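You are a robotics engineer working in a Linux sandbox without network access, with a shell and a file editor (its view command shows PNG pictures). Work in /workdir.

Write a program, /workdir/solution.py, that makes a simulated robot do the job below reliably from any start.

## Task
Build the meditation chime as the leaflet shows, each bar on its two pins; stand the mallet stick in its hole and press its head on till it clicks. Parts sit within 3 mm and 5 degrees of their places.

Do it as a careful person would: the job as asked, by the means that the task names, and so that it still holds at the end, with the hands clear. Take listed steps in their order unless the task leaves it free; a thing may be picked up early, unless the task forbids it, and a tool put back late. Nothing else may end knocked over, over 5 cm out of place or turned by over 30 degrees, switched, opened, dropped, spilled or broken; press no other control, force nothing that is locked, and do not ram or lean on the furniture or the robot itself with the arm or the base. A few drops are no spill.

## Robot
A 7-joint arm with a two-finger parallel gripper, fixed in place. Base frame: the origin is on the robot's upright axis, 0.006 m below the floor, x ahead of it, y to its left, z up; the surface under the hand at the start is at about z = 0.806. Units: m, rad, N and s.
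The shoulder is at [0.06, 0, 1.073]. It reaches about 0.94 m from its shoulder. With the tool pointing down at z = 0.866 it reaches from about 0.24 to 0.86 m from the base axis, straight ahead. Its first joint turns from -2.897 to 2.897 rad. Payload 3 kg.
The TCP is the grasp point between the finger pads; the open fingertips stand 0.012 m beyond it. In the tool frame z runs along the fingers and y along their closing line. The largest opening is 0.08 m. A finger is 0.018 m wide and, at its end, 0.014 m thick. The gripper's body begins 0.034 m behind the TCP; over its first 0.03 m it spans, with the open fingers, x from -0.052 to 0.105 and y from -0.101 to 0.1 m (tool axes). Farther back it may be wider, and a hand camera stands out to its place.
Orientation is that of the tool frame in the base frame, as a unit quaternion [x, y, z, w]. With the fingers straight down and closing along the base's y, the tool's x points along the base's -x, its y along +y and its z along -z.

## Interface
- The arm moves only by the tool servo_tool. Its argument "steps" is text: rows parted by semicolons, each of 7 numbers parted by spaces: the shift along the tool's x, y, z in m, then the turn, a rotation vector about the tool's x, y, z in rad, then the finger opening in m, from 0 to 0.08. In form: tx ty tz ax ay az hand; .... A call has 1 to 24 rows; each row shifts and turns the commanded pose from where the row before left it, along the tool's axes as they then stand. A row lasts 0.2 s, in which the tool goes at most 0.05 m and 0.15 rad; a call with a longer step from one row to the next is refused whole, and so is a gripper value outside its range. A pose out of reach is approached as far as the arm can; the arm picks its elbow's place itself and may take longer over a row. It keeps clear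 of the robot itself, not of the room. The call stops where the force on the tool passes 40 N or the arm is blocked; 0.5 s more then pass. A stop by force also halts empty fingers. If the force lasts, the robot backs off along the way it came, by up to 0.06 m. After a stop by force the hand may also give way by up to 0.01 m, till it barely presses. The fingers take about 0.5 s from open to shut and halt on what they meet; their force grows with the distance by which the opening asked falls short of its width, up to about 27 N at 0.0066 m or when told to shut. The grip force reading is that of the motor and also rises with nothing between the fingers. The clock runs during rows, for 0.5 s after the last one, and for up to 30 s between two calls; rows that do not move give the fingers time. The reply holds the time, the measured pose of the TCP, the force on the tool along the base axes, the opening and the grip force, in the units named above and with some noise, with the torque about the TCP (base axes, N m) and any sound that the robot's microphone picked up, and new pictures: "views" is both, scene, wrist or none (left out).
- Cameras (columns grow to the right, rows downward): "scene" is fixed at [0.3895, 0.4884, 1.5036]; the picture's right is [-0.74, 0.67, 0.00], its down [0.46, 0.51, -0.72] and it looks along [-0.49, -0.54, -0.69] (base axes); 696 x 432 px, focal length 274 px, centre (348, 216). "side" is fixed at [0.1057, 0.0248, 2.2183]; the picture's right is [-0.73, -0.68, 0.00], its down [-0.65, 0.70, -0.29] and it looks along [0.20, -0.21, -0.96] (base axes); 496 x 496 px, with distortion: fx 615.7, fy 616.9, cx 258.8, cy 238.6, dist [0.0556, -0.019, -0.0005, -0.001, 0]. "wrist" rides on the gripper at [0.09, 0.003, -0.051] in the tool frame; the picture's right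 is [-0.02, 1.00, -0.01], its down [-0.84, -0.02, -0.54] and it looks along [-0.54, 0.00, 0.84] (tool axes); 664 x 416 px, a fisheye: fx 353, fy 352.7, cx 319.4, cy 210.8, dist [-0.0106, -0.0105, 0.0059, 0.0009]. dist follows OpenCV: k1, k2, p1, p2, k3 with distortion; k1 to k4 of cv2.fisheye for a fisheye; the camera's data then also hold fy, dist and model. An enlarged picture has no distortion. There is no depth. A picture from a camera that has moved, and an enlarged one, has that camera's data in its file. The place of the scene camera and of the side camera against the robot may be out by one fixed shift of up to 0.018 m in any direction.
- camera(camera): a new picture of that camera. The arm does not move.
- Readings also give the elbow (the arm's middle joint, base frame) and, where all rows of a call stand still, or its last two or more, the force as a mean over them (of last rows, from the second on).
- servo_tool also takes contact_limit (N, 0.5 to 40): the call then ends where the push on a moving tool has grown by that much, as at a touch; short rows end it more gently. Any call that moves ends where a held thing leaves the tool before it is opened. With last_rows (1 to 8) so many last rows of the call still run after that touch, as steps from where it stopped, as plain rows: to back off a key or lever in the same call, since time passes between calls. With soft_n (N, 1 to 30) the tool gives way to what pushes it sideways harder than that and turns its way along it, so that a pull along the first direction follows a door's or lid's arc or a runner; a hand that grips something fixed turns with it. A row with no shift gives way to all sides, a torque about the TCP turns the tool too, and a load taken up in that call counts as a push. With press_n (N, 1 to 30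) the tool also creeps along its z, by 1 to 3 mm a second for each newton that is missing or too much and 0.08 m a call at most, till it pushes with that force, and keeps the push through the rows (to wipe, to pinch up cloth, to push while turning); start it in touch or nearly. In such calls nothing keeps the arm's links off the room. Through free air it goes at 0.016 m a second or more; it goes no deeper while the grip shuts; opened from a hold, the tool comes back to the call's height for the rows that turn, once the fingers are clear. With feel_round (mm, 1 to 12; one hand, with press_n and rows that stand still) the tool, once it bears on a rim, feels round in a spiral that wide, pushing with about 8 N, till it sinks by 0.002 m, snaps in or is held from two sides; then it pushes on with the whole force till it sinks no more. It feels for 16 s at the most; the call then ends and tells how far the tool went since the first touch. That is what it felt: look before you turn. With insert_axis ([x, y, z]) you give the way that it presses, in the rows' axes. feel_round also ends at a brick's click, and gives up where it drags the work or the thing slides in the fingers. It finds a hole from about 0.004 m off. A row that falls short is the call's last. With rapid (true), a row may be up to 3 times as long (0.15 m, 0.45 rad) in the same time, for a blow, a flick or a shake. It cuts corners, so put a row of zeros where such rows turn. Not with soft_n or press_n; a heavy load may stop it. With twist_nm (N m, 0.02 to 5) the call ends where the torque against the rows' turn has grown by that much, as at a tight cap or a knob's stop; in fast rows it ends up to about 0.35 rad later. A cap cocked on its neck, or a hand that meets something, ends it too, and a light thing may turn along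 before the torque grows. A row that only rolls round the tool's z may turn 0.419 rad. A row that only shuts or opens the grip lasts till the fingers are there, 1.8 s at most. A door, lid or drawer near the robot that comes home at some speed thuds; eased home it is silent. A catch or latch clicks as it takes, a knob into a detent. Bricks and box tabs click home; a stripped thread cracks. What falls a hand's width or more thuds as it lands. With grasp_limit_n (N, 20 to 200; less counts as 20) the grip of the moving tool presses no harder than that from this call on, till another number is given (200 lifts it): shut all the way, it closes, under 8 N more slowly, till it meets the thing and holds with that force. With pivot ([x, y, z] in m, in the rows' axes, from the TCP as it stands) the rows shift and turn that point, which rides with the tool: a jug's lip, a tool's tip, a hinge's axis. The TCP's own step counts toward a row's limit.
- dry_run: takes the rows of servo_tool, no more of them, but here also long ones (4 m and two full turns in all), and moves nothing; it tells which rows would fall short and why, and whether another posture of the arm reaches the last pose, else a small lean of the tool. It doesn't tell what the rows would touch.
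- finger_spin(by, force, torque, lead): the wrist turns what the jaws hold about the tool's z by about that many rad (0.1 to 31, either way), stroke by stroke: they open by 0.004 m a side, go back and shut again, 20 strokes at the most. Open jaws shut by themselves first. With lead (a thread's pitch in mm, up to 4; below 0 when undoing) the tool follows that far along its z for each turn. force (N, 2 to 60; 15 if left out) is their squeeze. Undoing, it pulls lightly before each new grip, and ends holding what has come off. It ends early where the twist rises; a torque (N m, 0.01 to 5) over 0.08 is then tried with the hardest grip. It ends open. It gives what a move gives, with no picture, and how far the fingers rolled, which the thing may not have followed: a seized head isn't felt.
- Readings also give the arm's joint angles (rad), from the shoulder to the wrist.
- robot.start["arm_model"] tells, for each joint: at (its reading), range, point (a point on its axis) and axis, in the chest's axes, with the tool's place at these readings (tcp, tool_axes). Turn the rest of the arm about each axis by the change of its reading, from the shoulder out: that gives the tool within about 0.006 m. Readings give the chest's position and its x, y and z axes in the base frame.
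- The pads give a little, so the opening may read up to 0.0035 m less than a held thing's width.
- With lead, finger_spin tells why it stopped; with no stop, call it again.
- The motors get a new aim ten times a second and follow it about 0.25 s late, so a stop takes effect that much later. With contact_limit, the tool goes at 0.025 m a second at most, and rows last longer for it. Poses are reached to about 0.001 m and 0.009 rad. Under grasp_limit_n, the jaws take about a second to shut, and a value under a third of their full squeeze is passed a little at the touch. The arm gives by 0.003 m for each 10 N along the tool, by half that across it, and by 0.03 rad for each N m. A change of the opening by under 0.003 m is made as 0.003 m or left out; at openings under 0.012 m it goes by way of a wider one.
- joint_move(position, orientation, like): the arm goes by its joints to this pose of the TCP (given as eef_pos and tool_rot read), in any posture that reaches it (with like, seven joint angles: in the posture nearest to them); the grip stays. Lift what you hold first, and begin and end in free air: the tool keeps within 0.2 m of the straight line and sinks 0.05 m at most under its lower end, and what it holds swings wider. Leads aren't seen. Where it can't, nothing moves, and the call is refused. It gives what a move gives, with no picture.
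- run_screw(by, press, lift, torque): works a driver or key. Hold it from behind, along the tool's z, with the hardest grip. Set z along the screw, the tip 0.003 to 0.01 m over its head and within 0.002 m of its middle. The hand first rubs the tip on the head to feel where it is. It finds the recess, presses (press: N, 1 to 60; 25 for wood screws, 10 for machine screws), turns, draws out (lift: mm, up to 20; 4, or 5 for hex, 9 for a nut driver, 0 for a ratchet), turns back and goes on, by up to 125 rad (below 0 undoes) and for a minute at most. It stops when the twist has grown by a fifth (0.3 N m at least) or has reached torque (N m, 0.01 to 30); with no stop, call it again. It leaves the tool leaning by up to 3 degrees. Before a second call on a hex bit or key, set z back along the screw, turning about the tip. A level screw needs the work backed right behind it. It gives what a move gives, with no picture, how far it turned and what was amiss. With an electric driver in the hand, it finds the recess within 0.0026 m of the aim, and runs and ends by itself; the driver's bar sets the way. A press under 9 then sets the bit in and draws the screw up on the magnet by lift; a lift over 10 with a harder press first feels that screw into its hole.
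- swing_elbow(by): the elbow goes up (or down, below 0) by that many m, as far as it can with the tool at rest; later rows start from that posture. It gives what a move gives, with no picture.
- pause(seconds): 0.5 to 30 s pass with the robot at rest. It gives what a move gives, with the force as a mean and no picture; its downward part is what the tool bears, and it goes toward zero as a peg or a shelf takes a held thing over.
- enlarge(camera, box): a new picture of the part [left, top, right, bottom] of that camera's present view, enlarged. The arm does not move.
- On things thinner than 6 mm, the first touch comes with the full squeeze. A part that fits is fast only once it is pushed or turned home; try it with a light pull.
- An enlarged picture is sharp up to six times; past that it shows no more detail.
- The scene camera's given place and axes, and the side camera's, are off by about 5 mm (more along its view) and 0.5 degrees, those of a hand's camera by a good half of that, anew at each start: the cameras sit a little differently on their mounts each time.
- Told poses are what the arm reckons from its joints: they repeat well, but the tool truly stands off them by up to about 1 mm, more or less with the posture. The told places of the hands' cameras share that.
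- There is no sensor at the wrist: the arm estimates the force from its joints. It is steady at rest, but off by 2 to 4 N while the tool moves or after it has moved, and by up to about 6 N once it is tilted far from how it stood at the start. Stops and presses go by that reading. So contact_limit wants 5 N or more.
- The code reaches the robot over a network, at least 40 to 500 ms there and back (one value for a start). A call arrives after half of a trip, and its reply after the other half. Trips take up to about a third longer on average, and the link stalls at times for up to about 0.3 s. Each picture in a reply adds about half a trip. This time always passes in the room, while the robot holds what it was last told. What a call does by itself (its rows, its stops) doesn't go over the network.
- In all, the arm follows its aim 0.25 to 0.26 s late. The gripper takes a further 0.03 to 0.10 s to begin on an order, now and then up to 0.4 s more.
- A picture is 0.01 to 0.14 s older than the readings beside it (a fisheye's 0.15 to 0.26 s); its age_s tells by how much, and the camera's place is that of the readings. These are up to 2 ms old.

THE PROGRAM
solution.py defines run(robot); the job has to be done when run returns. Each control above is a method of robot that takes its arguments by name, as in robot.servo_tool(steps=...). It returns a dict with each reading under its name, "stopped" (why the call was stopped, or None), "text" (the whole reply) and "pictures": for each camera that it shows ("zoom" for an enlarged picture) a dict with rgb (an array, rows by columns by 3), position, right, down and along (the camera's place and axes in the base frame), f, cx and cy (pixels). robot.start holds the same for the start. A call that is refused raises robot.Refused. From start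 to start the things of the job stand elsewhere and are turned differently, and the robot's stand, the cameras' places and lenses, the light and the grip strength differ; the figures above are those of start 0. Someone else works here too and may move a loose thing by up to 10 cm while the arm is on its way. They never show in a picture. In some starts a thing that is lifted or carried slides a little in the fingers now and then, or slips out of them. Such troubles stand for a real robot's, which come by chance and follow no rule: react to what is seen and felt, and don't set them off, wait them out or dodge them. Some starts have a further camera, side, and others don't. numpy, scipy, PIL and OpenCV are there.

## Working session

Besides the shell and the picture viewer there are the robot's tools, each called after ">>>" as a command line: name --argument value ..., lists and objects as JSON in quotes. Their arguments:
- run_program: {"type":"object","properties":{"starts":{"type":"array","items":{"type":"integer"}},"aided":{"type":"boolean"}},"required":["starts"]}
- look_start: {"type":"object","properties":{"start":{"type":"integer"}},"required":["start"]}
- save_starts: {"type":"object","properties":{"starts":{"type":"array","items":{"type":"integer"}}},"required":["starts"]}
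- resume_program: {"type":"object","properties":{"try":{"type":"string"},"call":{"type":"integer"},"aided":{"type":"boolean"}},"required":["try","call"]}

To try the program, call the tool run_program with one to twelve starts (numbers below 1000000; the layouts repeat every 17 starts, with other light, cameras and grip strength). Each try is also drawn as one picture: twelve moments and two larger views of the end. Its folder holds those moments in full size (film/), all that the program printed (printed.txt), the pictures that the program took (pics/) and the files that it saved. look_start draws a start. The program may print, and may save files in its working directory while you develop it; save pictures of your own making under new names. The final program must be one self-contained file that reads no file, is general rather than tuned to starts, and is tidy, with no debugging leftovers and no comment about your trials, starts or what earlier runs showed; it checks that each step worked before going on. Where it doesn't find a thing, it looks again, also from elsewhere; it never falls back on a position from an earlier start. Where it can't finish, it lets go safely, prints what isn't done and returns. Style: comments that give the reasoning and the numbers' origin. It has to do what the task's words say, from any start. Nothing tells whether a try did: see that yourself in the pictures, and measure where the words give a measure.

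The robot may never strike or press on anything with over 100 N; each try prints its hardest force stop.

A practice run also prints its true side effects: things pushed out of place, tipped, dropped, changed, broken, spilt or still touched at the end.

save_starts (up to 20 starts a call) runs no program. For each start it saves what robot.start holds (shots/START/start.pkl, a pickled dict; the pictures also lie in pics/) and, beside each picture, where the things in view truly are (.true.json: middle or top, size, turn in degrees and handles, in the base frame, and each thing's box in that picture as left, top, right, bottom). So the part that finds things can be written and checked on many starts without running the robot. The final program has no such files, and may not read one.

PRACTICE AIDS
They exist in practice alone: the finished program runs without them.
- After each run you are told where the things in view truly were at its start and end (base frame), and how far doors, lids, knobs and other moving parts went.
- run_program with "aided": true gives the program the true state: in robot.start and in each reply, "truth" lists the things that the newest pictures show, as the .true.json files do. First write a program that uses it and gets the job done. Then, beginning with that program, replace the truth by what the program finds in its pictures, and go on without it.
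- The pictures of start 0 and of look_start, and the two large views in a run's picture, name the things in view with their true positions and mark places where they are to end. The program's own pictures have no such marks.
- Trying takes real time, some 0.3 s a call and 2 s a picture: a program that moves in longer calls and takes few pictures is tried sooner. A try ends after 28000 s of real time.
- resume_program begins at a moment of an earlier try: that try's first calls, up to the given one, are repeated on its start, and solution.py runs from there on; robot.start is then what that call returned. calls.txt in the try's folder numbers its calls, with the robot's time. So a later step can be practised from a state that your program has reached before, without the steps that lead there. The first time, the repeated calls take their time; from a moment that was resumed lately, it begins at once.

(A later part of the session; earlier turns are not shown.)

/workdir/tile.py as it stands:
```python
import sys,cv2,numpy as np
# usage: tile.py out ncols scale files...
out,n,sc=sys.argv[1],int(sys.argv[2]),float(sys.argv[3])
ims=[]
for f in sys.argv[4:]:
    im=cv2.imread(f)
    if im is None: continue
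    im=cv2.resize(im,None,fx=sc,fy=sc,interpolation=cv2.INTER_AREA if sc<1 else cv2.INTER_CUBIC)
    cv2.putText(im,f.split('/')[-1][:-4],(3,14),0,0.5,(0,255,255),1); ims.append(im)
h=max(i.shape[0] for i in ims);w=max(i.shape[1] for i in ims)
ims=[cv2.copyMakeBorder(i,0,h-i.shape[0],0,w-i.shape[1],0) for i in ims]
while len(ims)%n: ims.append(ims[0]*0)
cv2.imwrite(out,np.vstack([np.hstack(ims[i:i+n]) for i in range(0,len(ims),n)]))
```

View /workdir/v/a.png

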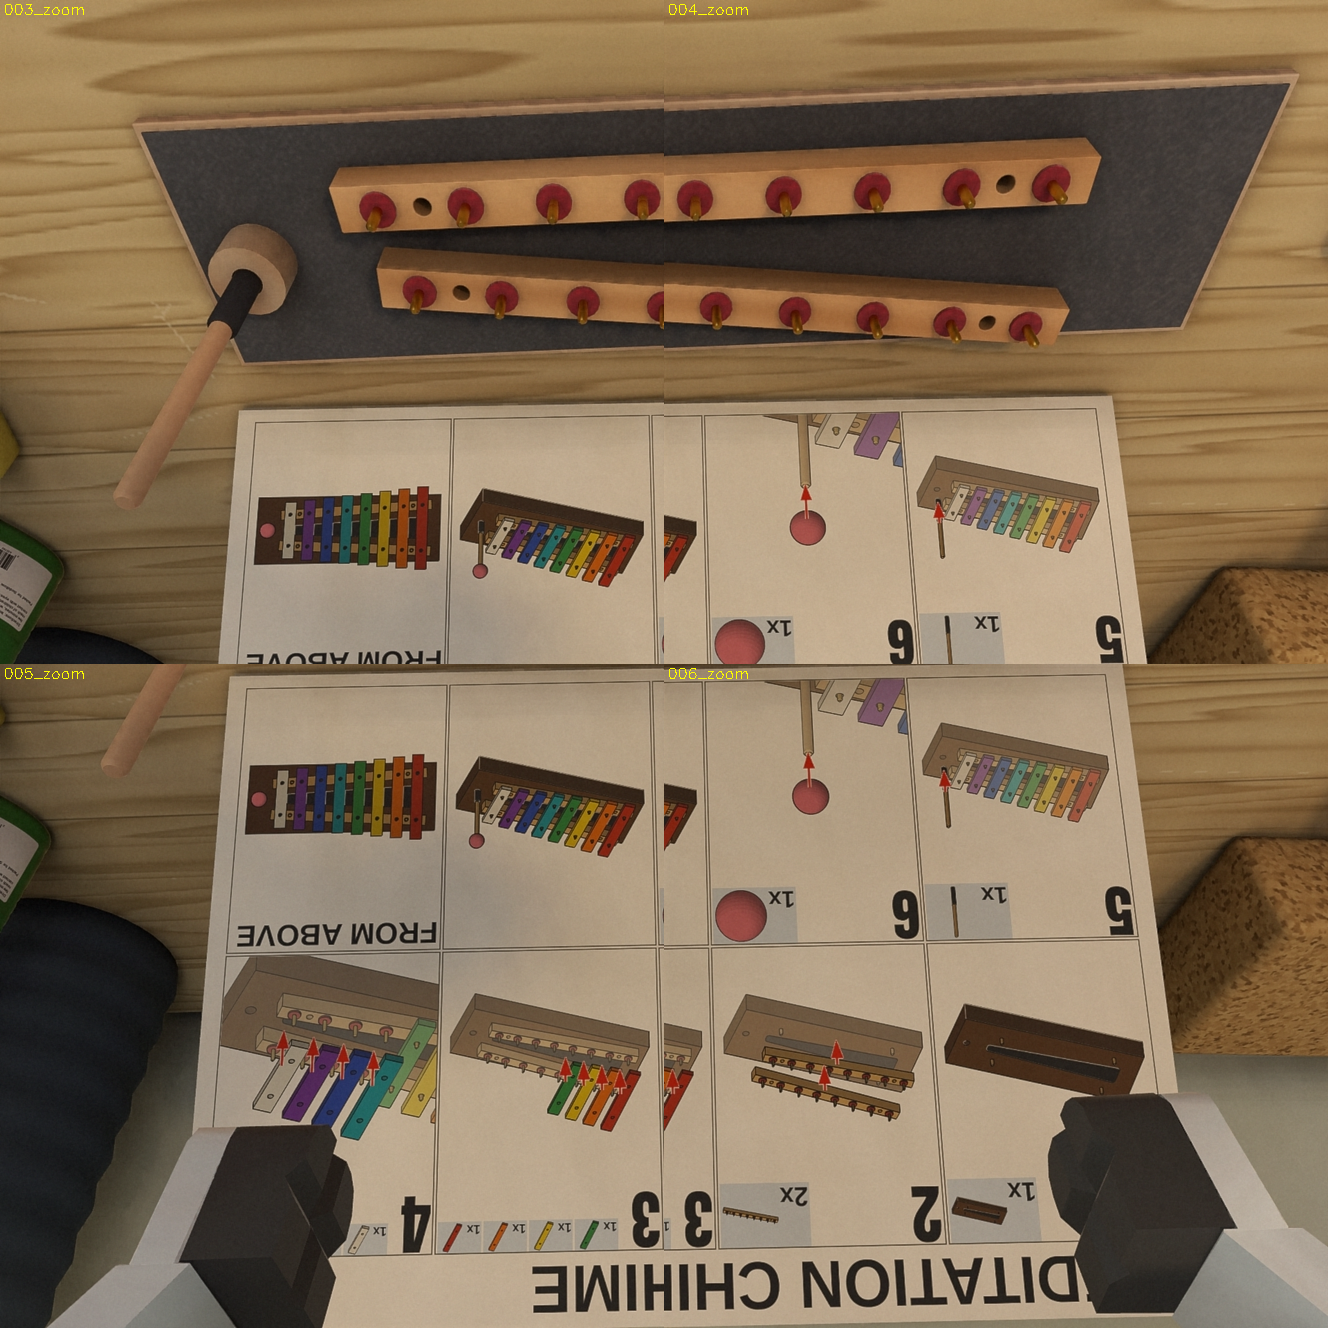

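View /workdir/v/b.png

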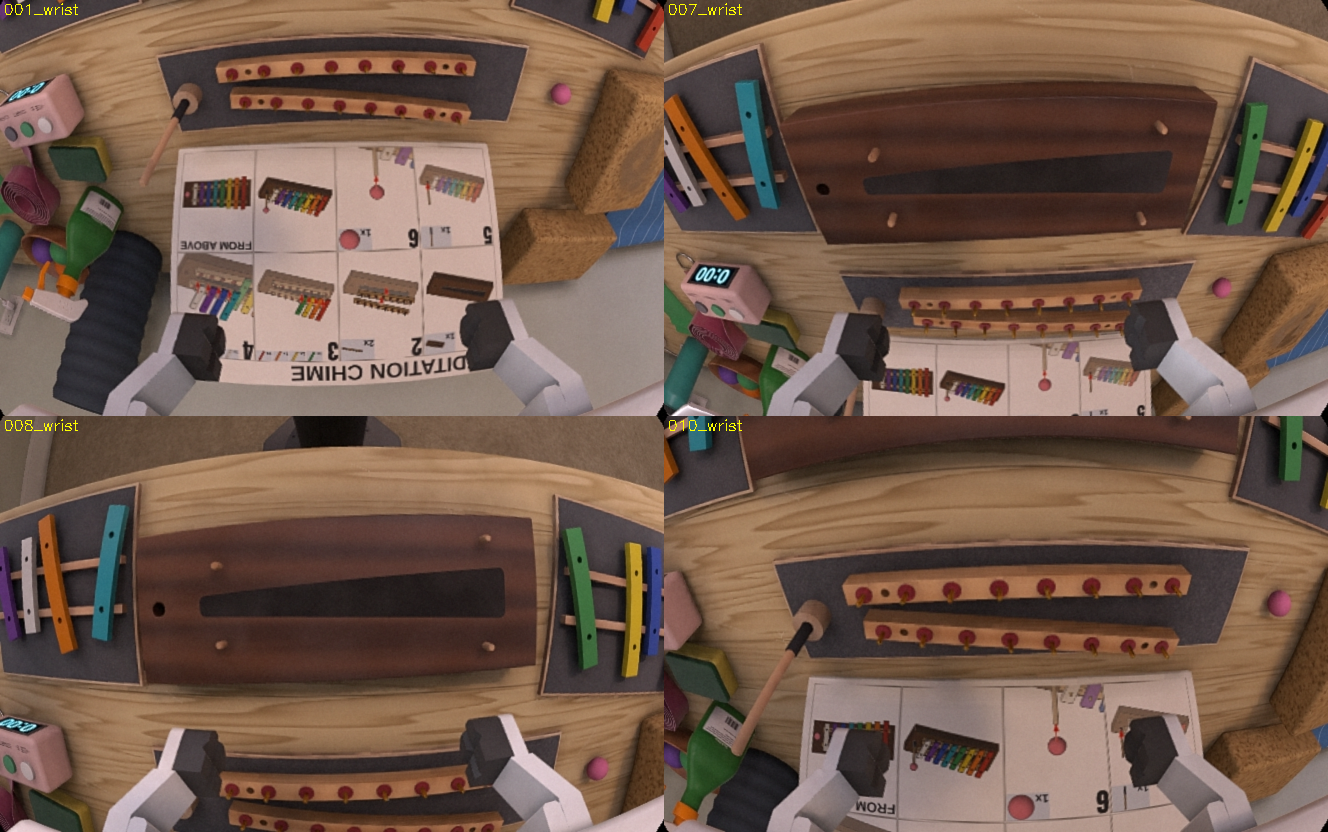

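View /workdir/v/c.png

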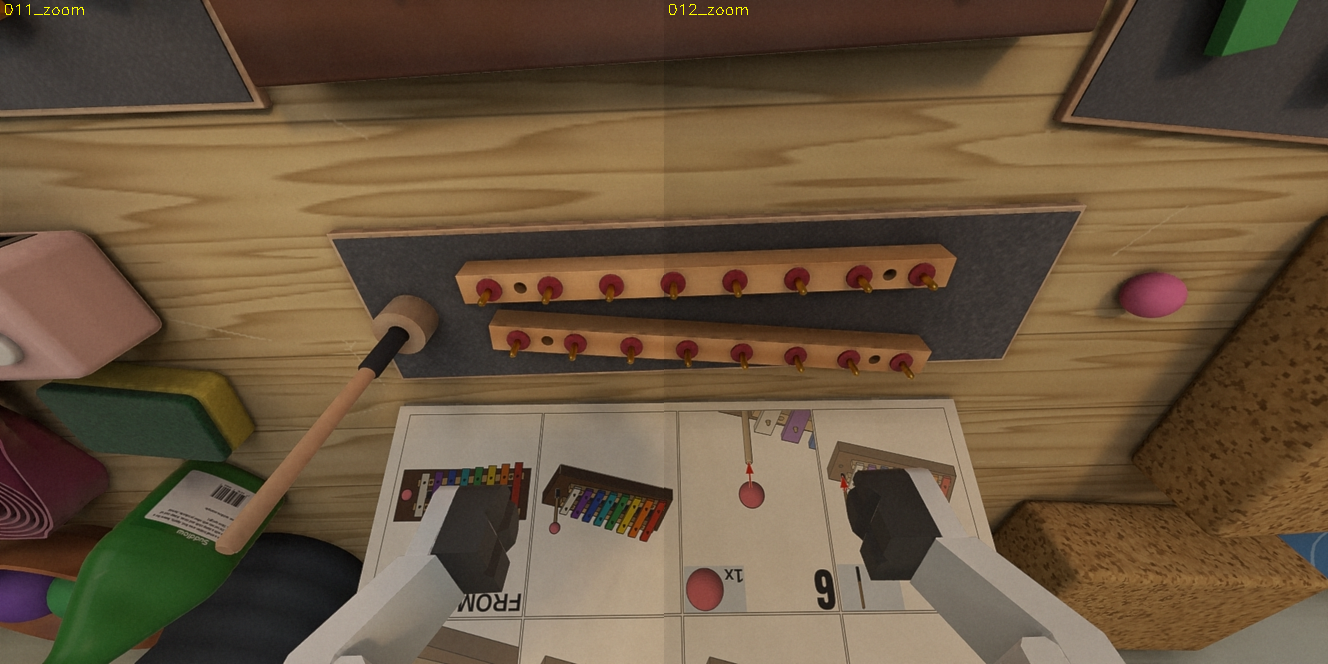

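```bash
cd /workdir
cat > explib.py <<'EOF'
import numpy as np, pickle, json
from scipy.spatial.transform import Rotation as Rot
Z=np.array([0,0,1.])
def down(yaw, tilt=0):
    x=np.array([-np.cos(yaw),-np.sin(yaw),0]); z=np.array([0,0,-1.]); R=np.column_stack([x,np.cross(z,x),z])
    return R@Rot.from_rotvec([0,tilt,0]).as_matrix()
class X:
    def __init__(s,robot):
        s.r=robot; s.st=robot.start; s.log=[]
        w=robot.start['pictures']['wrist']; s.w=w
        R=s.R; s.cR=R.T@np.column_stack([w['right'],w['down'],w['along']]); s.cp=R.T@(w['position']-s.p)
    @property
    def p(s): return np.array(s.st['eef_pos'])
    @property
    def R(s): return Rot.from_quat(s.st['tool_rot']).as_matrix()
    def show(s,tag=''):
        print(tag,s.st['time'],s.st['eef_pos'],s.st['tool_rot'],s.st['force'],s.st['finger_gap'],s.st['finger_force'],s.st['stopped'])
    def go(s,p,R,views='none',g=0.08,step=0.045,**kw):
        p0=s.p; R0=s.R
        rv=Rot.from_matrix(R0.T@R).as_rotvec()
        n=int(max(np.linalg.norm(p-p0)/step,np.linalg.norm(rv)/0.14))+1
        rows=[]
        for i in range(n):
            Ri=R0@Rot.from_rotvec(rv*i/n).as_matrix()
            rows.append(' '.join('%.5f'%v for v in [*(Ri.T@(p-p0)/n),*(rv/n),g]))
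        rows+=['0 0 0 0 0 0 %f'%g]*2
        for i in range(0,len(rows),24):
            s.st=s.r.servo_tool(steps=';'.join(rows[i:i+24]),views=views,**kw)
            if s.st['stopped']: break
        print('err mm',np.round((s.p-p)*1000,1),'mrad',np.round(Rot.from_matrix(s.R@R.T).as_rotvec()*1000,1),s.st['force'],s.st['stopped'])
        return s.st
    def zoom(s,P,half):
        c=(s.R@s.cR).T@(P-s.p-s.R@s.cp); r=np.hypot(c[0],c[1]); th=np.arctan2(r,c[2])
        u=s.w['cx']+s.w['f']*th*c[0]/r; v=s.w['cy']+s.w['f']*th*c[1]/r
        try:
            z=s.r.enlarge(camera='wrist',box=[int(u-half),int(v-half),int(u+half),int(v+half)])
            p=z['pictures']['zoom']; print('zoom',int(u),int(v),half,z['text'],p['f'],p['cx'],p['cy'],list(z))
        except s.r.Refused as e: print('refused',u,v,e)
EOF
cat explib.py - > solution.py <<'EOF'
def run(robot):
    x=X(robot); T=robot.start['truth']
    base=[t for t in T if t['name']=='chime base'][0]
    c=np.array(base['centre']); a=np.radians(base['yaw']); u=np.array([np.cos(a),np.sin(a),0]); v=np.array([-u[1],u[0],0])
    ya=a+np.pi/2
    x.go(c+Z*0.12,down(ya))
    for i in range(2): x.st=robot.servo_tool(steps='0 0 0 0 0 0 0.08'); x.show('zero')
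    x.st=robot.pause(seconds=2); x.show('pause'); print(x.st['text'])
    for i in range(5): x.st=robot.servo_tool(steps='0.0003 0 0 0 0 0 0.08'); x.show('+x.3')
    for i in range(5): x.st=robot.servo_tool(steps='-0.0003 0 0 0 0 0 0.08'); x.show('-x.3')
    for i in range(5): x.st=robot.servo_tool(steps='0 0.0003 0 0 0 0 0.08'); x.show('+y.3')
    for i in range(5): x.st=robot.servo_tool(steps='0 -0.0003 0 0 0 0 0.08'); x.show('-y.3')
    for i in range(6): x.st=robot.servo_tool(steps='0 0 0 0 0 0.004 0.08'); x.show('+rz4')
    for i in range(6): x.st=robot.servo_tool(steps='0 0 0 0 0 -0.004 0.08'); x.show('-rz4')
    for i in range(6): x.st=robot.servo_tool(steps='0 0 0 0 0.004 0 0.08'); x.show('+ry4')
    for i in range(6): x.st=robot.servo_tool(steps='0 0 0 0 -0.004 0 0.08'); x.show('-ry4')
    print(robot.dry_run(steps='-0.5 0 0 0 0 0 0.08'))
    d=c+u*0.10+Z*0.02
    x.go(d+Z*0.03+u*0.02+v*0.04,down(ya)); x.zoom(d,150); x.zoom(d-v*0.03,45); x.zoom(c+u*0.148+Z*0.013,45)
    b=np.array([0.593,-0.009,0.83])-u*0.1
    x.go(b+Z*0.03+v*0.01,down(ya)); x.zoom(b,100); x.zoom(b+u*0.017,45)
    x.zoom(x.p,100)
    h=np.array([0.638,0.271,0.808]); x.go(h+Z*0.15,down(ya)); x.go(h+Z*0.03,down(ya)); x.zoom(h,70)
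    x.go(h+Z*0.15,down(ya))
    b=np.array([0.437,0.215,0.82]);x.go(b+Z*0.1,down(ya)); x.go(b+Z*0.04,down(ya),g=0.02); x.zoom(b-v*0.04,200); x.zoom(b-v*0.04,45)
    x.go(b+Z*0.2,down(ya))
    s=np.array([0.611,-0.194,0.957]); x.go(s+Z*0.06,down(ya));x.go(s+Z*0.025,down(ya)); x.zoom(s,45); x.zoom(s-Z*0.125,45)
EOF
```

```text
(no output)
```

>>> run_program --starts '[4]' --aided true

```text
start 4: the program ran to its end; ended at 61 s after 70 calls; force stops 1, the hardest at 43 N; side effects: none; picture: runs/003_start4/film.png
truly, at the start (base frame, m): chime base middle [0.421, -0.02, 0.821], turned -92.0 degrees; pin bridge middle [0.593, -0.009, 0.821], turned 87.0 degrees; pin bridge middle [0.644, -0.004, 0.821], turned -100.0 degrees; chime bar middle [0.475, 0.407, 0.817], turned 71.0 degrees; chime bar middle [0.375, -0.311, 0.817], turned 101.0 degrees; chime bar middle [0.453, 0.297, 0.817], turned -94.0 degrees; chime bar middle [0.437, 0.215, 0.817], turned -83.0 degrees; chime bar middle [0.376, -0.232, 0.817], turned -104.0 degrees; chime bar middle [0.445, 0.337, 0.817], turned 84.0 degrees; chime bar middle [0.374, -0.409, 0.817], turned 102.0 degrees; chime bar middle [0.371, -0.358, 0.817], turned 90.0 degrees; mallet stick middle [0.611, -0.194, 0.88], turned 28.0 degrees; mallet head middle [0.638, 0.271, 0.808], turned 164.0 degrees; bar board middle [0.451, 0.311, 0.804], turned -99.0 degrees; bridge board middle [0.621, -0.01, 0.81], turned -93.0 degrees
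truly, at the end (base frame, m): chime base middle [0.421, -0.02, 0.821], turned -92.0 degrees; pin bridge middle [0.593, -0.009, 0.821], turned 87.0 degrees; pin bridge middle [0.644, -0.004, 0.821], turned -100.0 degrees; chime bar middle [0.475, 0.407, 0.817], turned 71.0 degrees; chime bar middle [0.375, -0.311, 0.817], turned 101.0 degrees; chime bar middle [0.453, 0.297, 0.817], turned -94.0 degrees; chime bar middle [0.437, 0.215, 0.817], turned -83.0 degrees; chime bar middle [0.376, -0.232, 0.817], turned -104.0 degrees; chime bar middle [0.445, 0.337, 0.817], turned 84.0 degrees; chime bar middle [0.374, -0.409, 0.817], turned 102.0 degrees; chime bar middle [0.371, -0.358, 0.817], turned 90.0 degrees; mallet stick middle [0.611, -0.194, 0.88], turned 28.0 degrees; mallet head middle [0.638, 0.271, 0.808], turned 164.0 degrees; add key middle [0.578, -0.384, 0.854], slid to -0.0 (shut 0.0, open 0.002); bridge board middle [0.621, -0.01, 0.81], turned -93.0 degrees; chime leaflet middle [0.804, -0.039, 0.928], turned -95.0 degrees
truly, parts that move: middle bench drawer slides from 0 (shut) to 360 (open) mm: 0 at the start, 0 to 0 on the way, 0 at the end; add key slides from 0 (shut) to 2 (open) mm: -0 at the start, -0 to -0 on the way, -0 at the end
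.  -1.1] mrad [ 4.1  5.9 -3.1] [1.1, 1.4, 0.4] None
zoom 412 184 150 1.70 times; it has an f, cx and cy of its own 586.7 133.1 390.4 ['stopped', 'text', '1.70 times; it has an f, cx and cy of its own', 'truth', 'pictures']
zoom 418 78 45 5.75 times; it has an f, cx and cy of its own 1979.0 -239.3 1156.3 ['stopped', 'text', '5.75 times; it has an f, cx and cy of its own', 'truth', 'pictures']
zoom 245 180 45 6.75 times; it has an f, cx and cy of its own 2325.9 934.0 524.1 ['stopped', 'text', '6.75 times; it has an f, cx and cy of its own', 'truth', 'pictures']
err mm [-0.8  0.7  1.1] mrad [ 2.  -2.   0.9] [-0.4, -0.4, -0.7] None
zoom 341 260 100 3.00 times; it has an f, cx and cy of its own 1033.6 292.1 147.9 ['stopped', 'text', '3.00 times; it has an f, cx and cy of its own', 'truth', 'pictures']
zoom 291 262 45 6.98 times; it has an f, cx and cy of its own 2404.9 617.1 -73.2 ['stopped', 'text', '6.98 times; it has an f, cx and cy of its own', 'truth', 'pictures']
refused 348.3284605233097 356.44379627652916 456 is not a number from 0 to 416
err mm [-0.5 -0.2 -0.3] mrad [ 2.  -2.   0.9] [0.3, -0.4, -1.2] None
err mm [-0.7 -0.6 -0.3] mrad [0.1 4.  0.9] [-0.4, 0.1, -1.2] stopped in row 5: the force on the tool passed its limit at 43 N (the readings are from after the stop); the commanded pose is now the measured one
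zoom 346 283 70 4.33 times; it has an f, cx and cy of its own 1492.2 253.5 -28.2 ['stopped', 'text', '4.33 times; it has an f, cx and cy of its own', 'truth', 'pictures']
err mm [-0.3  0.3  0.8] mrad [0.1 4.  0.9] [-0.4, 0.6, 0.0] None
err mm [ 0.3 -0.3 -0.8] mrad [0.  2.  0.9] [1.1, 0.3, 0.5] None
err mm [ 0.5 -0.1  0.1] mrad [-2.1 -4.   0.9] [-0.1, -0.2, -0.1] None
refused 340.5042172314402 164.6438749385054 -35 is not a number from 0 to 416
zoom 340 164 45 7.16 times; it has an f, cx and cy of its own 2464.7 255.8 646.2 ['stopped', 'text', '7.16 times; it has an f, cx and cy of its own', 'truth', 'pictures']
err mm [-0.5  0.3  0.4] mrad [ 0.   0.  -5.1] [0.0, 0.2, -0.8] None
err mm [1.9 0.7 0.1] mrad [ 3.9 -6.1  6.9] [0.3, 0.5, -0.6] None
err mm [-0.2  0.  -0.2] mrad [-5.9  4.1 -1.1] [-0.4, 0.5, -2.0] None
zoom 345 292 45 6.79 times; it has an f, cx and cy of its own 2336.8 221.7 -276.8 ['stopped', 'text', '6.79 times; it has an f, cx and cy of its own', 'truth', 'pictures']
zoom 338 135 45 6.95 times; it has an f, cx and cy of its own 2393.2 271.9 848.8 ['stopped', 'text', '6.95 times; it has an f, cx and cy of its own', 'truth', 'pictures']
```

```bash
cd /workdir && head -66 runs/003_start4/printed.txt | cut -c1-250; P=runs/003_start4/pics; python3 tile.py v/a.png 3 0.8 $P/*_zoom.png
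```

```text
err mm [-0.7  0.2 -0.1] mrad [-4.1 -3.9  0.9] [1.4, 0.9, -0.3] None
zero 2.8 [0.4203, -0.0197, 0.9409] [0.017, 1.0, -0.002, 0.002] [1.4, 0.9, -0.3] 0.08 0.0 None
zero 3.5 [0.4203, -0.0197, 0.9409] [0.017, 1.0, -0.002, 0.002] [1.4, 0.8, -0.4] 0.08 0.0 None
pause 6.1 [0.4203, -0.0197, 0.9409] [0.017, 1.0, -0.002, 0.002] [1.4, 0.8, -0.3] 0.08 0.0 None
time: 6.1
eef_pos: [0.4203, -0.0197, 0.9409]
tool_rot: [0.017, 1.0, -0.002, 0.002]
force: [1.4, 0.8, -0.3]
mean force: [1.41, 0.83, -0.33]
moment: [0.12, 0.21, 0.07]
finger_gap: 0.08
finger_force: 0.0
joint angles: [0.19, -0.358, -0.271, 2.82, -0.155, 0.672, 0.093]
elbow: [0.028, -0.028, 1.3971]
chest position: [-0.0001, -0.0, 1.073]
chest axes: [[1.0, 0.0, 0.0], [0.0, 1.0, 0.0], [0.0, 0.0, 1.0]]
+x.3 6.9 [0.4203, -0.0197, 0.9409] [0.017, 1.0, -0.002, 0.002] [1.4, 0.8, -0.2] 0.08 0.0 None
+x.3 7.7 [0.4203, -0.0197, 0.9409] [0.017, 1.0, -0.002, 0.002] [1.5, 0.8, -0.3] 0.08 0.0 None
+x.3 8.5 [0.4203, -0.0197, 0.9409] [0.017, 1.0, -0.002, 0.002] [1.4, 0.8, -0.3] 0.08 0.1 None
+x.3 9.2 [0.4195, -0.0196, 0.9409] [0.017, 1.0, -0.002, 0.002] [1.4, 0.6, 0.0] 0.08 0.0 None
+x.3 10.0 [0.4194, -0.0195, 0.9408] [0.017, 1.0, -0.002, 0.002] [1.4, 0.6, 0.0] 0.08 0.1 None
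-x.3 10.8 [0.4194, -0.0196, 0.9408] [0.017, 1.0, -0.002, 0.002] [1.4, 0.6, 0.0] 0.08 0.0 None
-x.3 11.6 [0.4194, -0.0195, 0.9408] [0.017, 1.0, -0.002, 0.002] [1.5, 0.6, -0.1] 0.08 0.1 None
-x.3 12.4 [0.4204, -0.0197, 0.9408] [0.017, 1.0, -0.002, 0.002] [0.6, 0.4, -0.4] 0.08 0.0 None
-x.3 13.2 [0.4204, -0.0197, 0.9409] [0.017, 1.0, -0.002, 0.002] [0.7, 0.3, -0.4] 0.08 0.1 None
-x.3 13.9 [0.4204, -0.0197, 0.9409] [0.017, 1.0, -0.002, 0.002] [0.6, 0.5, -0.5] 0.08 0.0 None
+y.3 14.7 [0.4204, -0.0197, 0.9409] [0.017, 1.0, -0.002, 0.002] [0.6, 0.5, -0.5] 0.08 0.0 None
+y.3 15.5 [0.4204, -0.0197, 0.9409] [0.017, 1.0, -0.002, 0.002] [0.7, 0.3, -0.4] 0.08 0.0 None
+y.3 16.3 [0.4207, -0.0185, 0.941] [0.017, 1.0, -0.002, 0.002] [-0.1, -0.7, -0.4] 0.08 0.1 None
+y.3 17.1 [0.4207, -0.0186, 0.941] [0.017, 1.0, -0.002, 0.002] [-0.2, -0.7, -0.4] 0.08 0.1 None
+y.3 17.9 [0.4207, -0.0186, 0.941] [0.017, 1.0, -0.002, 0.002] [-0.1, -0.7, -0.4] 0.08 0.0 None
-y.3 18.6 [0.4207, -0.0186, 0.941] [0.017, 1.0, -0.002, 0.002] [-0.2, -0.7, -0.4] 0.08 0.0 None
-y.3 19.4 [0.4207, -0.0186, 0.941] [0.017, 1.0, -0.002, 0.002] [-0.1, -0.7, -0.4] 0.08 0.1 None
-y.3 20.2 [0.4207, -0.0186, 0.941] [0.017, 1.0, -0.002, 0.002] [-0.1, -0.9, -0.3] 0.08 0.0 None
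-y.3 21.0 [0.4205, -0.0199, 0.9408] [0.017, 1.0, -0.002, 0.002] [0.1, -0.3, -1.5] 0.08 0.1 None
-y.3 21.8 [0.4205, -0.0198, 0.9408] [0.017, 1.0, -0.002, 0.002] [0.1, -0.3, -1.5] 0.08 0.0 None
+rz4 22.5 [0.4205, -0.0198, 0.9408] [0.017, 1.0, -0.002, 0.002] [0.0, -0.3, -1.5] 0.08 0.0 None
+rz4 23.3 [0.4205, -0.0198, 0.9408] [0.022, 1.0, -0.002, 0.002] [0.1, 0.7, -1.2] 0.08 0.1 None
+rz4 24.1 [0.4205, -0.0198, 0.9408] [0.022, 1.0, -0.002, 0.002] [0.1, 0.6, -1.3] 0.08 0.1 None
+rz4 24.9 [0.421, -0.0199, 0.9408] [0.026, 1.0, -0.002, 0.002] [-0.8, 1.0, -1.4] 0.08 0.0 None
+rz4 25.7 [0.421, -0.0199, 0.9408] [0.026, 1.0, -0.002, 0.002] [-0.8, 0.9, -1.4] 0.08 0.1 None
+rz4 26.4 [0.421, -0.0199, 0.9409] [0.031, 1.0, -0.002, 0.002] [-1.3, 1.3, -0.7] 0.08 0.2 None
-rz4 27.2 [0.421, -0.0199, 0.9408] [0.031, 1.0, -0.002, 0.002] [-1.3, 1.3, -0.6] 0.08 0.1 None
-rz4 28.0 [0.421, -0.0199, 0.9408] [0.026, 1.0, -0.002, 0.002] [-2.0, 0.5, -0.6] 0.08 0.0 None
-rz4 28.8 [0.421, -0.0199, 0.9408] [0.026, 1.0, -0.002, 0.002] [-2.0, 0.5, -0.7] 0.08 0.0 None
-rz4 29.6 [0.421, -0.0199, 0.9408] [0.022, 1.0, -0.002, 0.002] [-1.1, 0.5, -1.4] 0.08 0.2 None
-rz4 30.4 [0.421, -0.0199, 0.9408] [0.022, 1.0, -0.002, 0.002] [-1.1, 0.5, -1.3] 0.08 0.0 None
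-rz4 31.1 [0.421, -0.0199, 0.9408] [0.017, 1.0, -0.002, 0.002] [-1.1, 1.1, -1.7] 0.08 0.1 None
+ry4 31.9 [0.421, -0.0198, 0.9409] [0.017, 1.0, -0.001, -0.003] [0.2, 1.2, -1.0] 0.08 0.0 None
+ry4 32.7 [0.421, -0.0198, 0.9409] [0.017, 1.0, -0.001, -0.003] [0.2, 1.2, -1.2] 0.08 0.0 None
+ry4 33.5 [0.4212, -0.0198, 0.9409] [0.017, 1.0, 0.0, -0.007] [-0.2, 0.1, -1.0] 0.08 0.0 None
+ry4 34.2 [0.4211, -0.0198, 0.941] [0.017, 1.0, 0.0, -0.007] [-0.3, 0.2, -1.0] 0.08 0.0 None
+ry4 35.0 [0.4211, -0.0198, 0.941] [0.017, 1.0, 0.0, -0.007] [-0.3, 0.2, -1.0] 0.08 0.1 None
+ry4 35.8 [0.4211, -0.0198, 0.941] [0.017, 1.0, 0.001, -0.011] [-0.4, 0.5, -0.9] 0.08 0.1 None
-ry4 36.6 [0.4212, -0.0198, 0.941] [0.017, 1.0, 0.0, -0.011] [-0.3, 0.6, -1.0] 0.08 0.1 None
-ry4 37.4 [0.4211, -0.0198, 0.941] [0.017, 1.0, 0.0, -0.007] [-0.1, 0.5, 0.1] 0.08 0.0 None
-ry4 38.1 [0.4211, -0.0198, 0.941] [0.017, 1.0, 0.0, -0.007] [0.0, 0.4, 0.1] 0.08 0.0 None
-ry4 38.9 [0.4209, -0.0197, 0.9409] [0.017, 1.0, -0.001, -0.003] [0.1, 0.0, -0.4] 0.08 0.1 None
-ry4 39.8 [0.421, -0.0198, 0.941] [0.017, 1.0, -0.001, -0.002] [0.0, -0.1, -0.2] 0.08 0.0 None
-ry4 40.6 [0.4208, -0.0197, 0.941] [0.017, 1.0, -0.002, 0.002] [0.6, 0.0, -0.4] 0.08 0.0 None
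{'stopped': None, 'text': 'would fall short: row 1 (row 1: the arm is stretched; short by 0.058 m and 0.0 rad; no clear posture reaches the last pose from here)', 'would fall short': 'row 1 (row 1: the arm is stretched; short by 0.058 m and 0.0 rad; 
err mm [-0.2  0.  -1.1] mrad [ 4.1  5.9 -3.1] [1.1, 1.4, 0.4] None
zoom 412 184 150 1.70 times; it has an f, cx and cy of its own 586.7 133.1 390.4 ['stopped', 'text', '1.70 times; it has an f, cx and cy of its own', 'truth', 'pictures']
zoom 418 78 45 5.75 times; it has an f, cx and cy of its own 1979.0 -239.3 1156.3 ['stopped', 'text', '5.75 times; it has an f, cx and cy of its own', 'truth', 'pictures']
zoom 245 180 45 6.75 times; it has an f, cx and cy of its own 2325.9 934.0 524.1 ['stopped', 'text', '6.75 times; it has an f, cx and cy of its own', 'truth', 'pictures']
err mm [-0.8  0.7  1.1] mrad [ 2.  -2.   0.9] [-0.4, -0.4, -0.7] None
```

View /workdir/v/a.png

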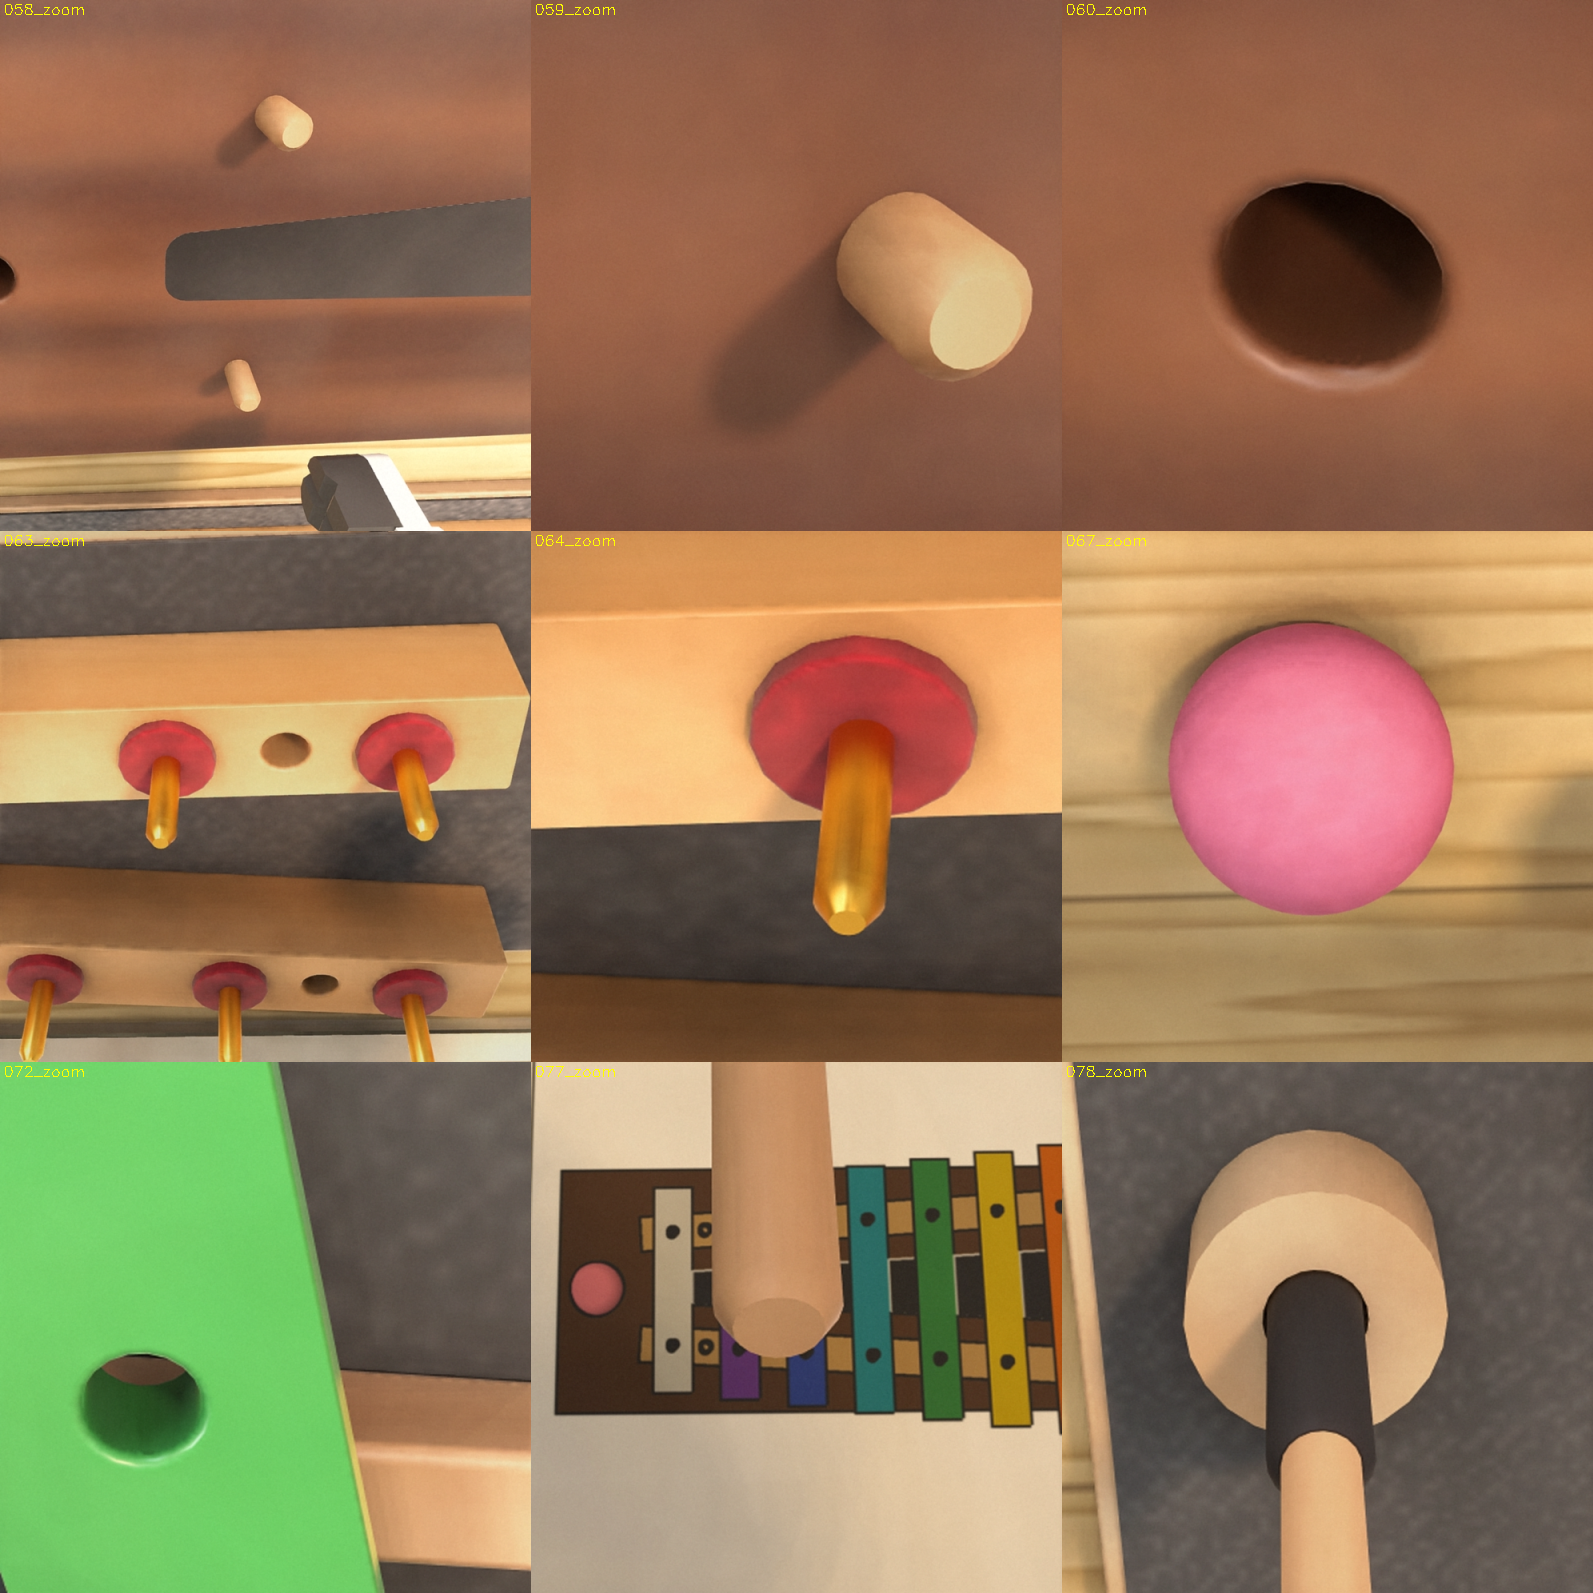

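View /workdir/runs/003_start4/film.png

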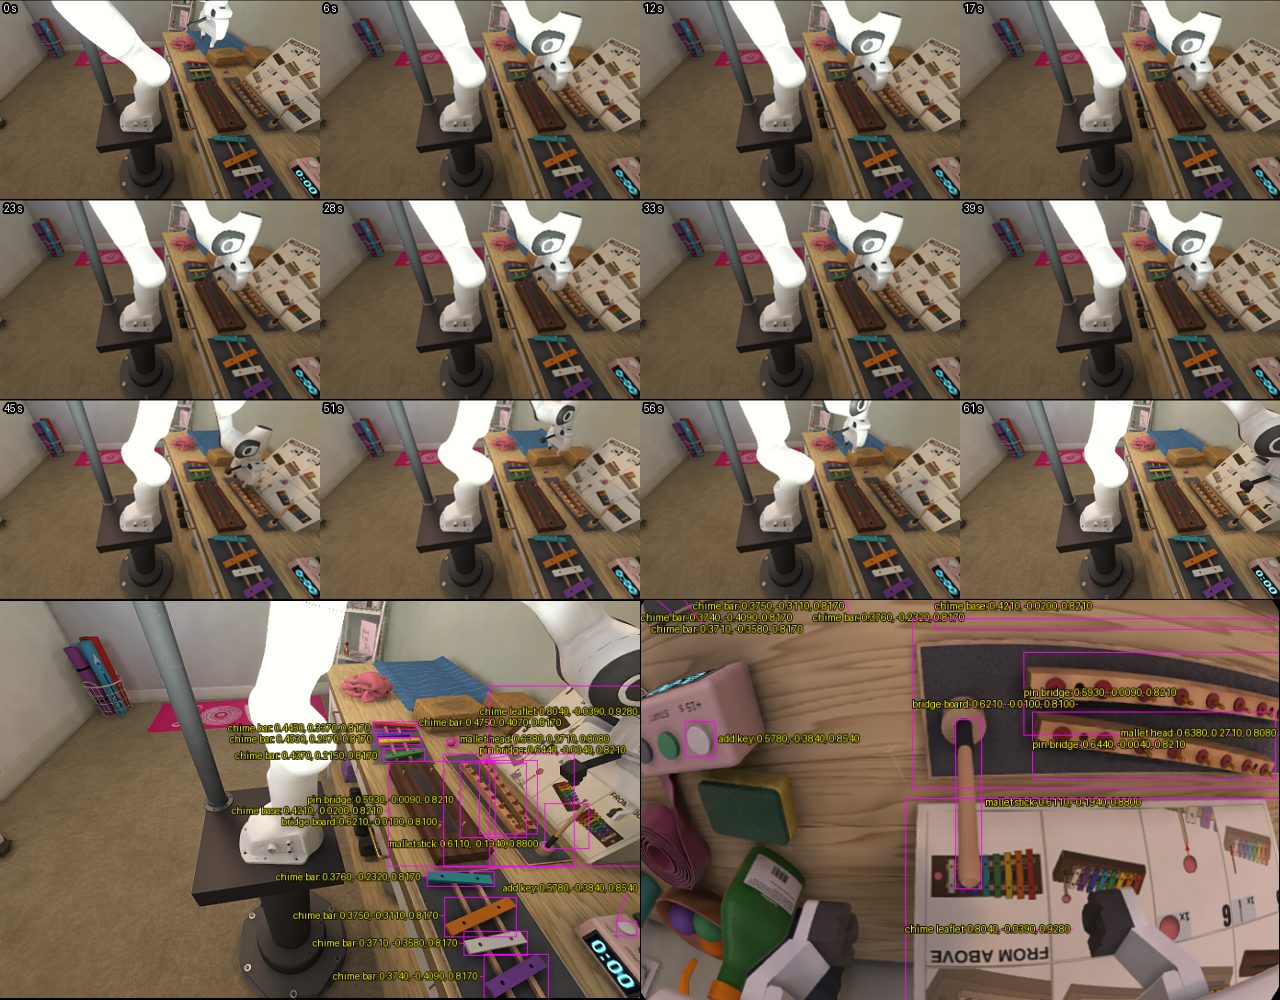

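```bash
cd /workdir && cat explib.py - > solution.py <<'EOF'
def run(robot):
    x=X(robot); rng=np.random.default_rng(0)
    p=x.p; R=np.array(robot.start['arm_model']['tool_axes']).T; R=Rot.from_matrix(R).as_matrix()
    log=[]
    def mv(dp,dr,n=1,still=0):
        nonlocal p,R
        rows=[]
        for i in range(n):
            rows.append(' '.join('%.6f'%v for v in [*(R.T@dp/n),*(R.T@dr/n),0.08])); p=p+dp/n; R=Rot.from_rotvec(dr/n).as_matrix()@R
        rows+=['0 0 0 0 0 0 0.08']*still
        s=robot.servo_tool(steps=';'.join(rows)); log.append((p,R,s['eef_pos'],s['tool_rot'],s['joint angles'],s['force']))
    mv(np.array([0.08,-0.1,-0.1]),np.array([0,0,0.3]),5,2)
    for i in range(50): mv(rng.normal(0,0.004,3),np.zeros(3))
    for i in range(50): mv(np.zeros(3),rng.normal(0,0.025,3))
    for i in range(50): mv(rng.normal(0,0.0004,3),np.zeros(3))
    for i in range(50): mv(np.zeros(3),rng.normal(0,0.004,3))
    pickle.dump(log,open('log.pkl','wb'))
EOF
```

```text
(no output)
```

>>> run_program --starts '[4]'

```text
start 4: the program ran to its end; ended at 159 s after 201 calls; force stops 0; side effects: none; picture: runs/004_start4/film.png
truly, at the start (base frame, m): chime base middle [0.421, -0.02, 0.821], turned -92.0 degrees; pin bridge middle [0.593, -0.009, 0.821], turned 87.0 degrees; pin bridge middle [0.644, -0.004, 0.821], turned -100.0 degrees; chime bar middle [0.475, 0.407, 0.817], turned 71.0 degrees; chime bar middle [0.375, -0.311, 0.817], turned 101.0 degrees; chime bar middle [0.453, 0.297, 0.817], turned -94.0 degrees; chime bar middle [0.437, 0.215, 0.817], turned -83.0 degrees; chime bar middle [0.376, -0.232, 0.817], turned -104.0 degrees; chime bar middle [0.445, 0.337, 0.817], turned 84.0 degrees; chime bar middle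 [0.374, -0.409, 0.817], turned 102.0 degrees; chime bar middle [0.371, -0.358, 0.817], turned 90.0 degrees; mallet stick middle [0.611, -0.194, 0.88], turned 28.0 degrees; mallet head middle [0.638, 0.271, 0.808], turned 164.0 degrees; bar board middle [0.451, 0.311, 0.804], turned -99.0 degrees; bridge board middle [0.621, -0.01, 0.81], turned -93.0 degrees
truly, at the end (base frame, m): chime base middle [0.421, -0.02, 0.821], turned -92.0 degrees; pin bridge middle [0.593, -0.009, 0.821], turned 87.0 degrees; pin bridge middle [0.644, -0.004, 0.821], turned -100.0 degrees; chime bar middle [0.475, 0.407, 0.817], turned 71.0 degrees; chime bar middle [0.375, -0.311, 0.817], turned 101.0 degrees; chime bar middle [0.453, 0.297, 0.817], turned -94.0 degrees; chime bar middle [0.437, 0.215, 0.817], turned -83.0 degrees; chime bar middle [0.376, -0.232, 0.817], turned -104.0 degrees; chime bar middle [0.445, 0.337, 0.817], turned 84.0 degrees; chime bar middle [0.374, -0.409, 0.817], turned 102.0 degrees; chime bar middle [0.371, -0.358, 0.817], turned 90.0 degrees; mallet stick middle [0.611, -0.194, 0.88], turned 28.0 degrees; mallet head middle [0.638, 0.271, 0.808], turned 164.0 degrees; bridge board middle [0.621, -0.01, 0.81], turned -93.0 degrees; bar board middle [0.451, 0.311, 0.804], turned -99.0 degrees; middle bench drawer middle [0.517, -0.025, 0.664], slid to 0.0 (shut 0.0, open 0.36)
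truly, parts that move: middle bench drawer slides from 0 (shut) to 360 (open) mm: 0 at the start, 0 to 0 on the way, 0 at the end
```

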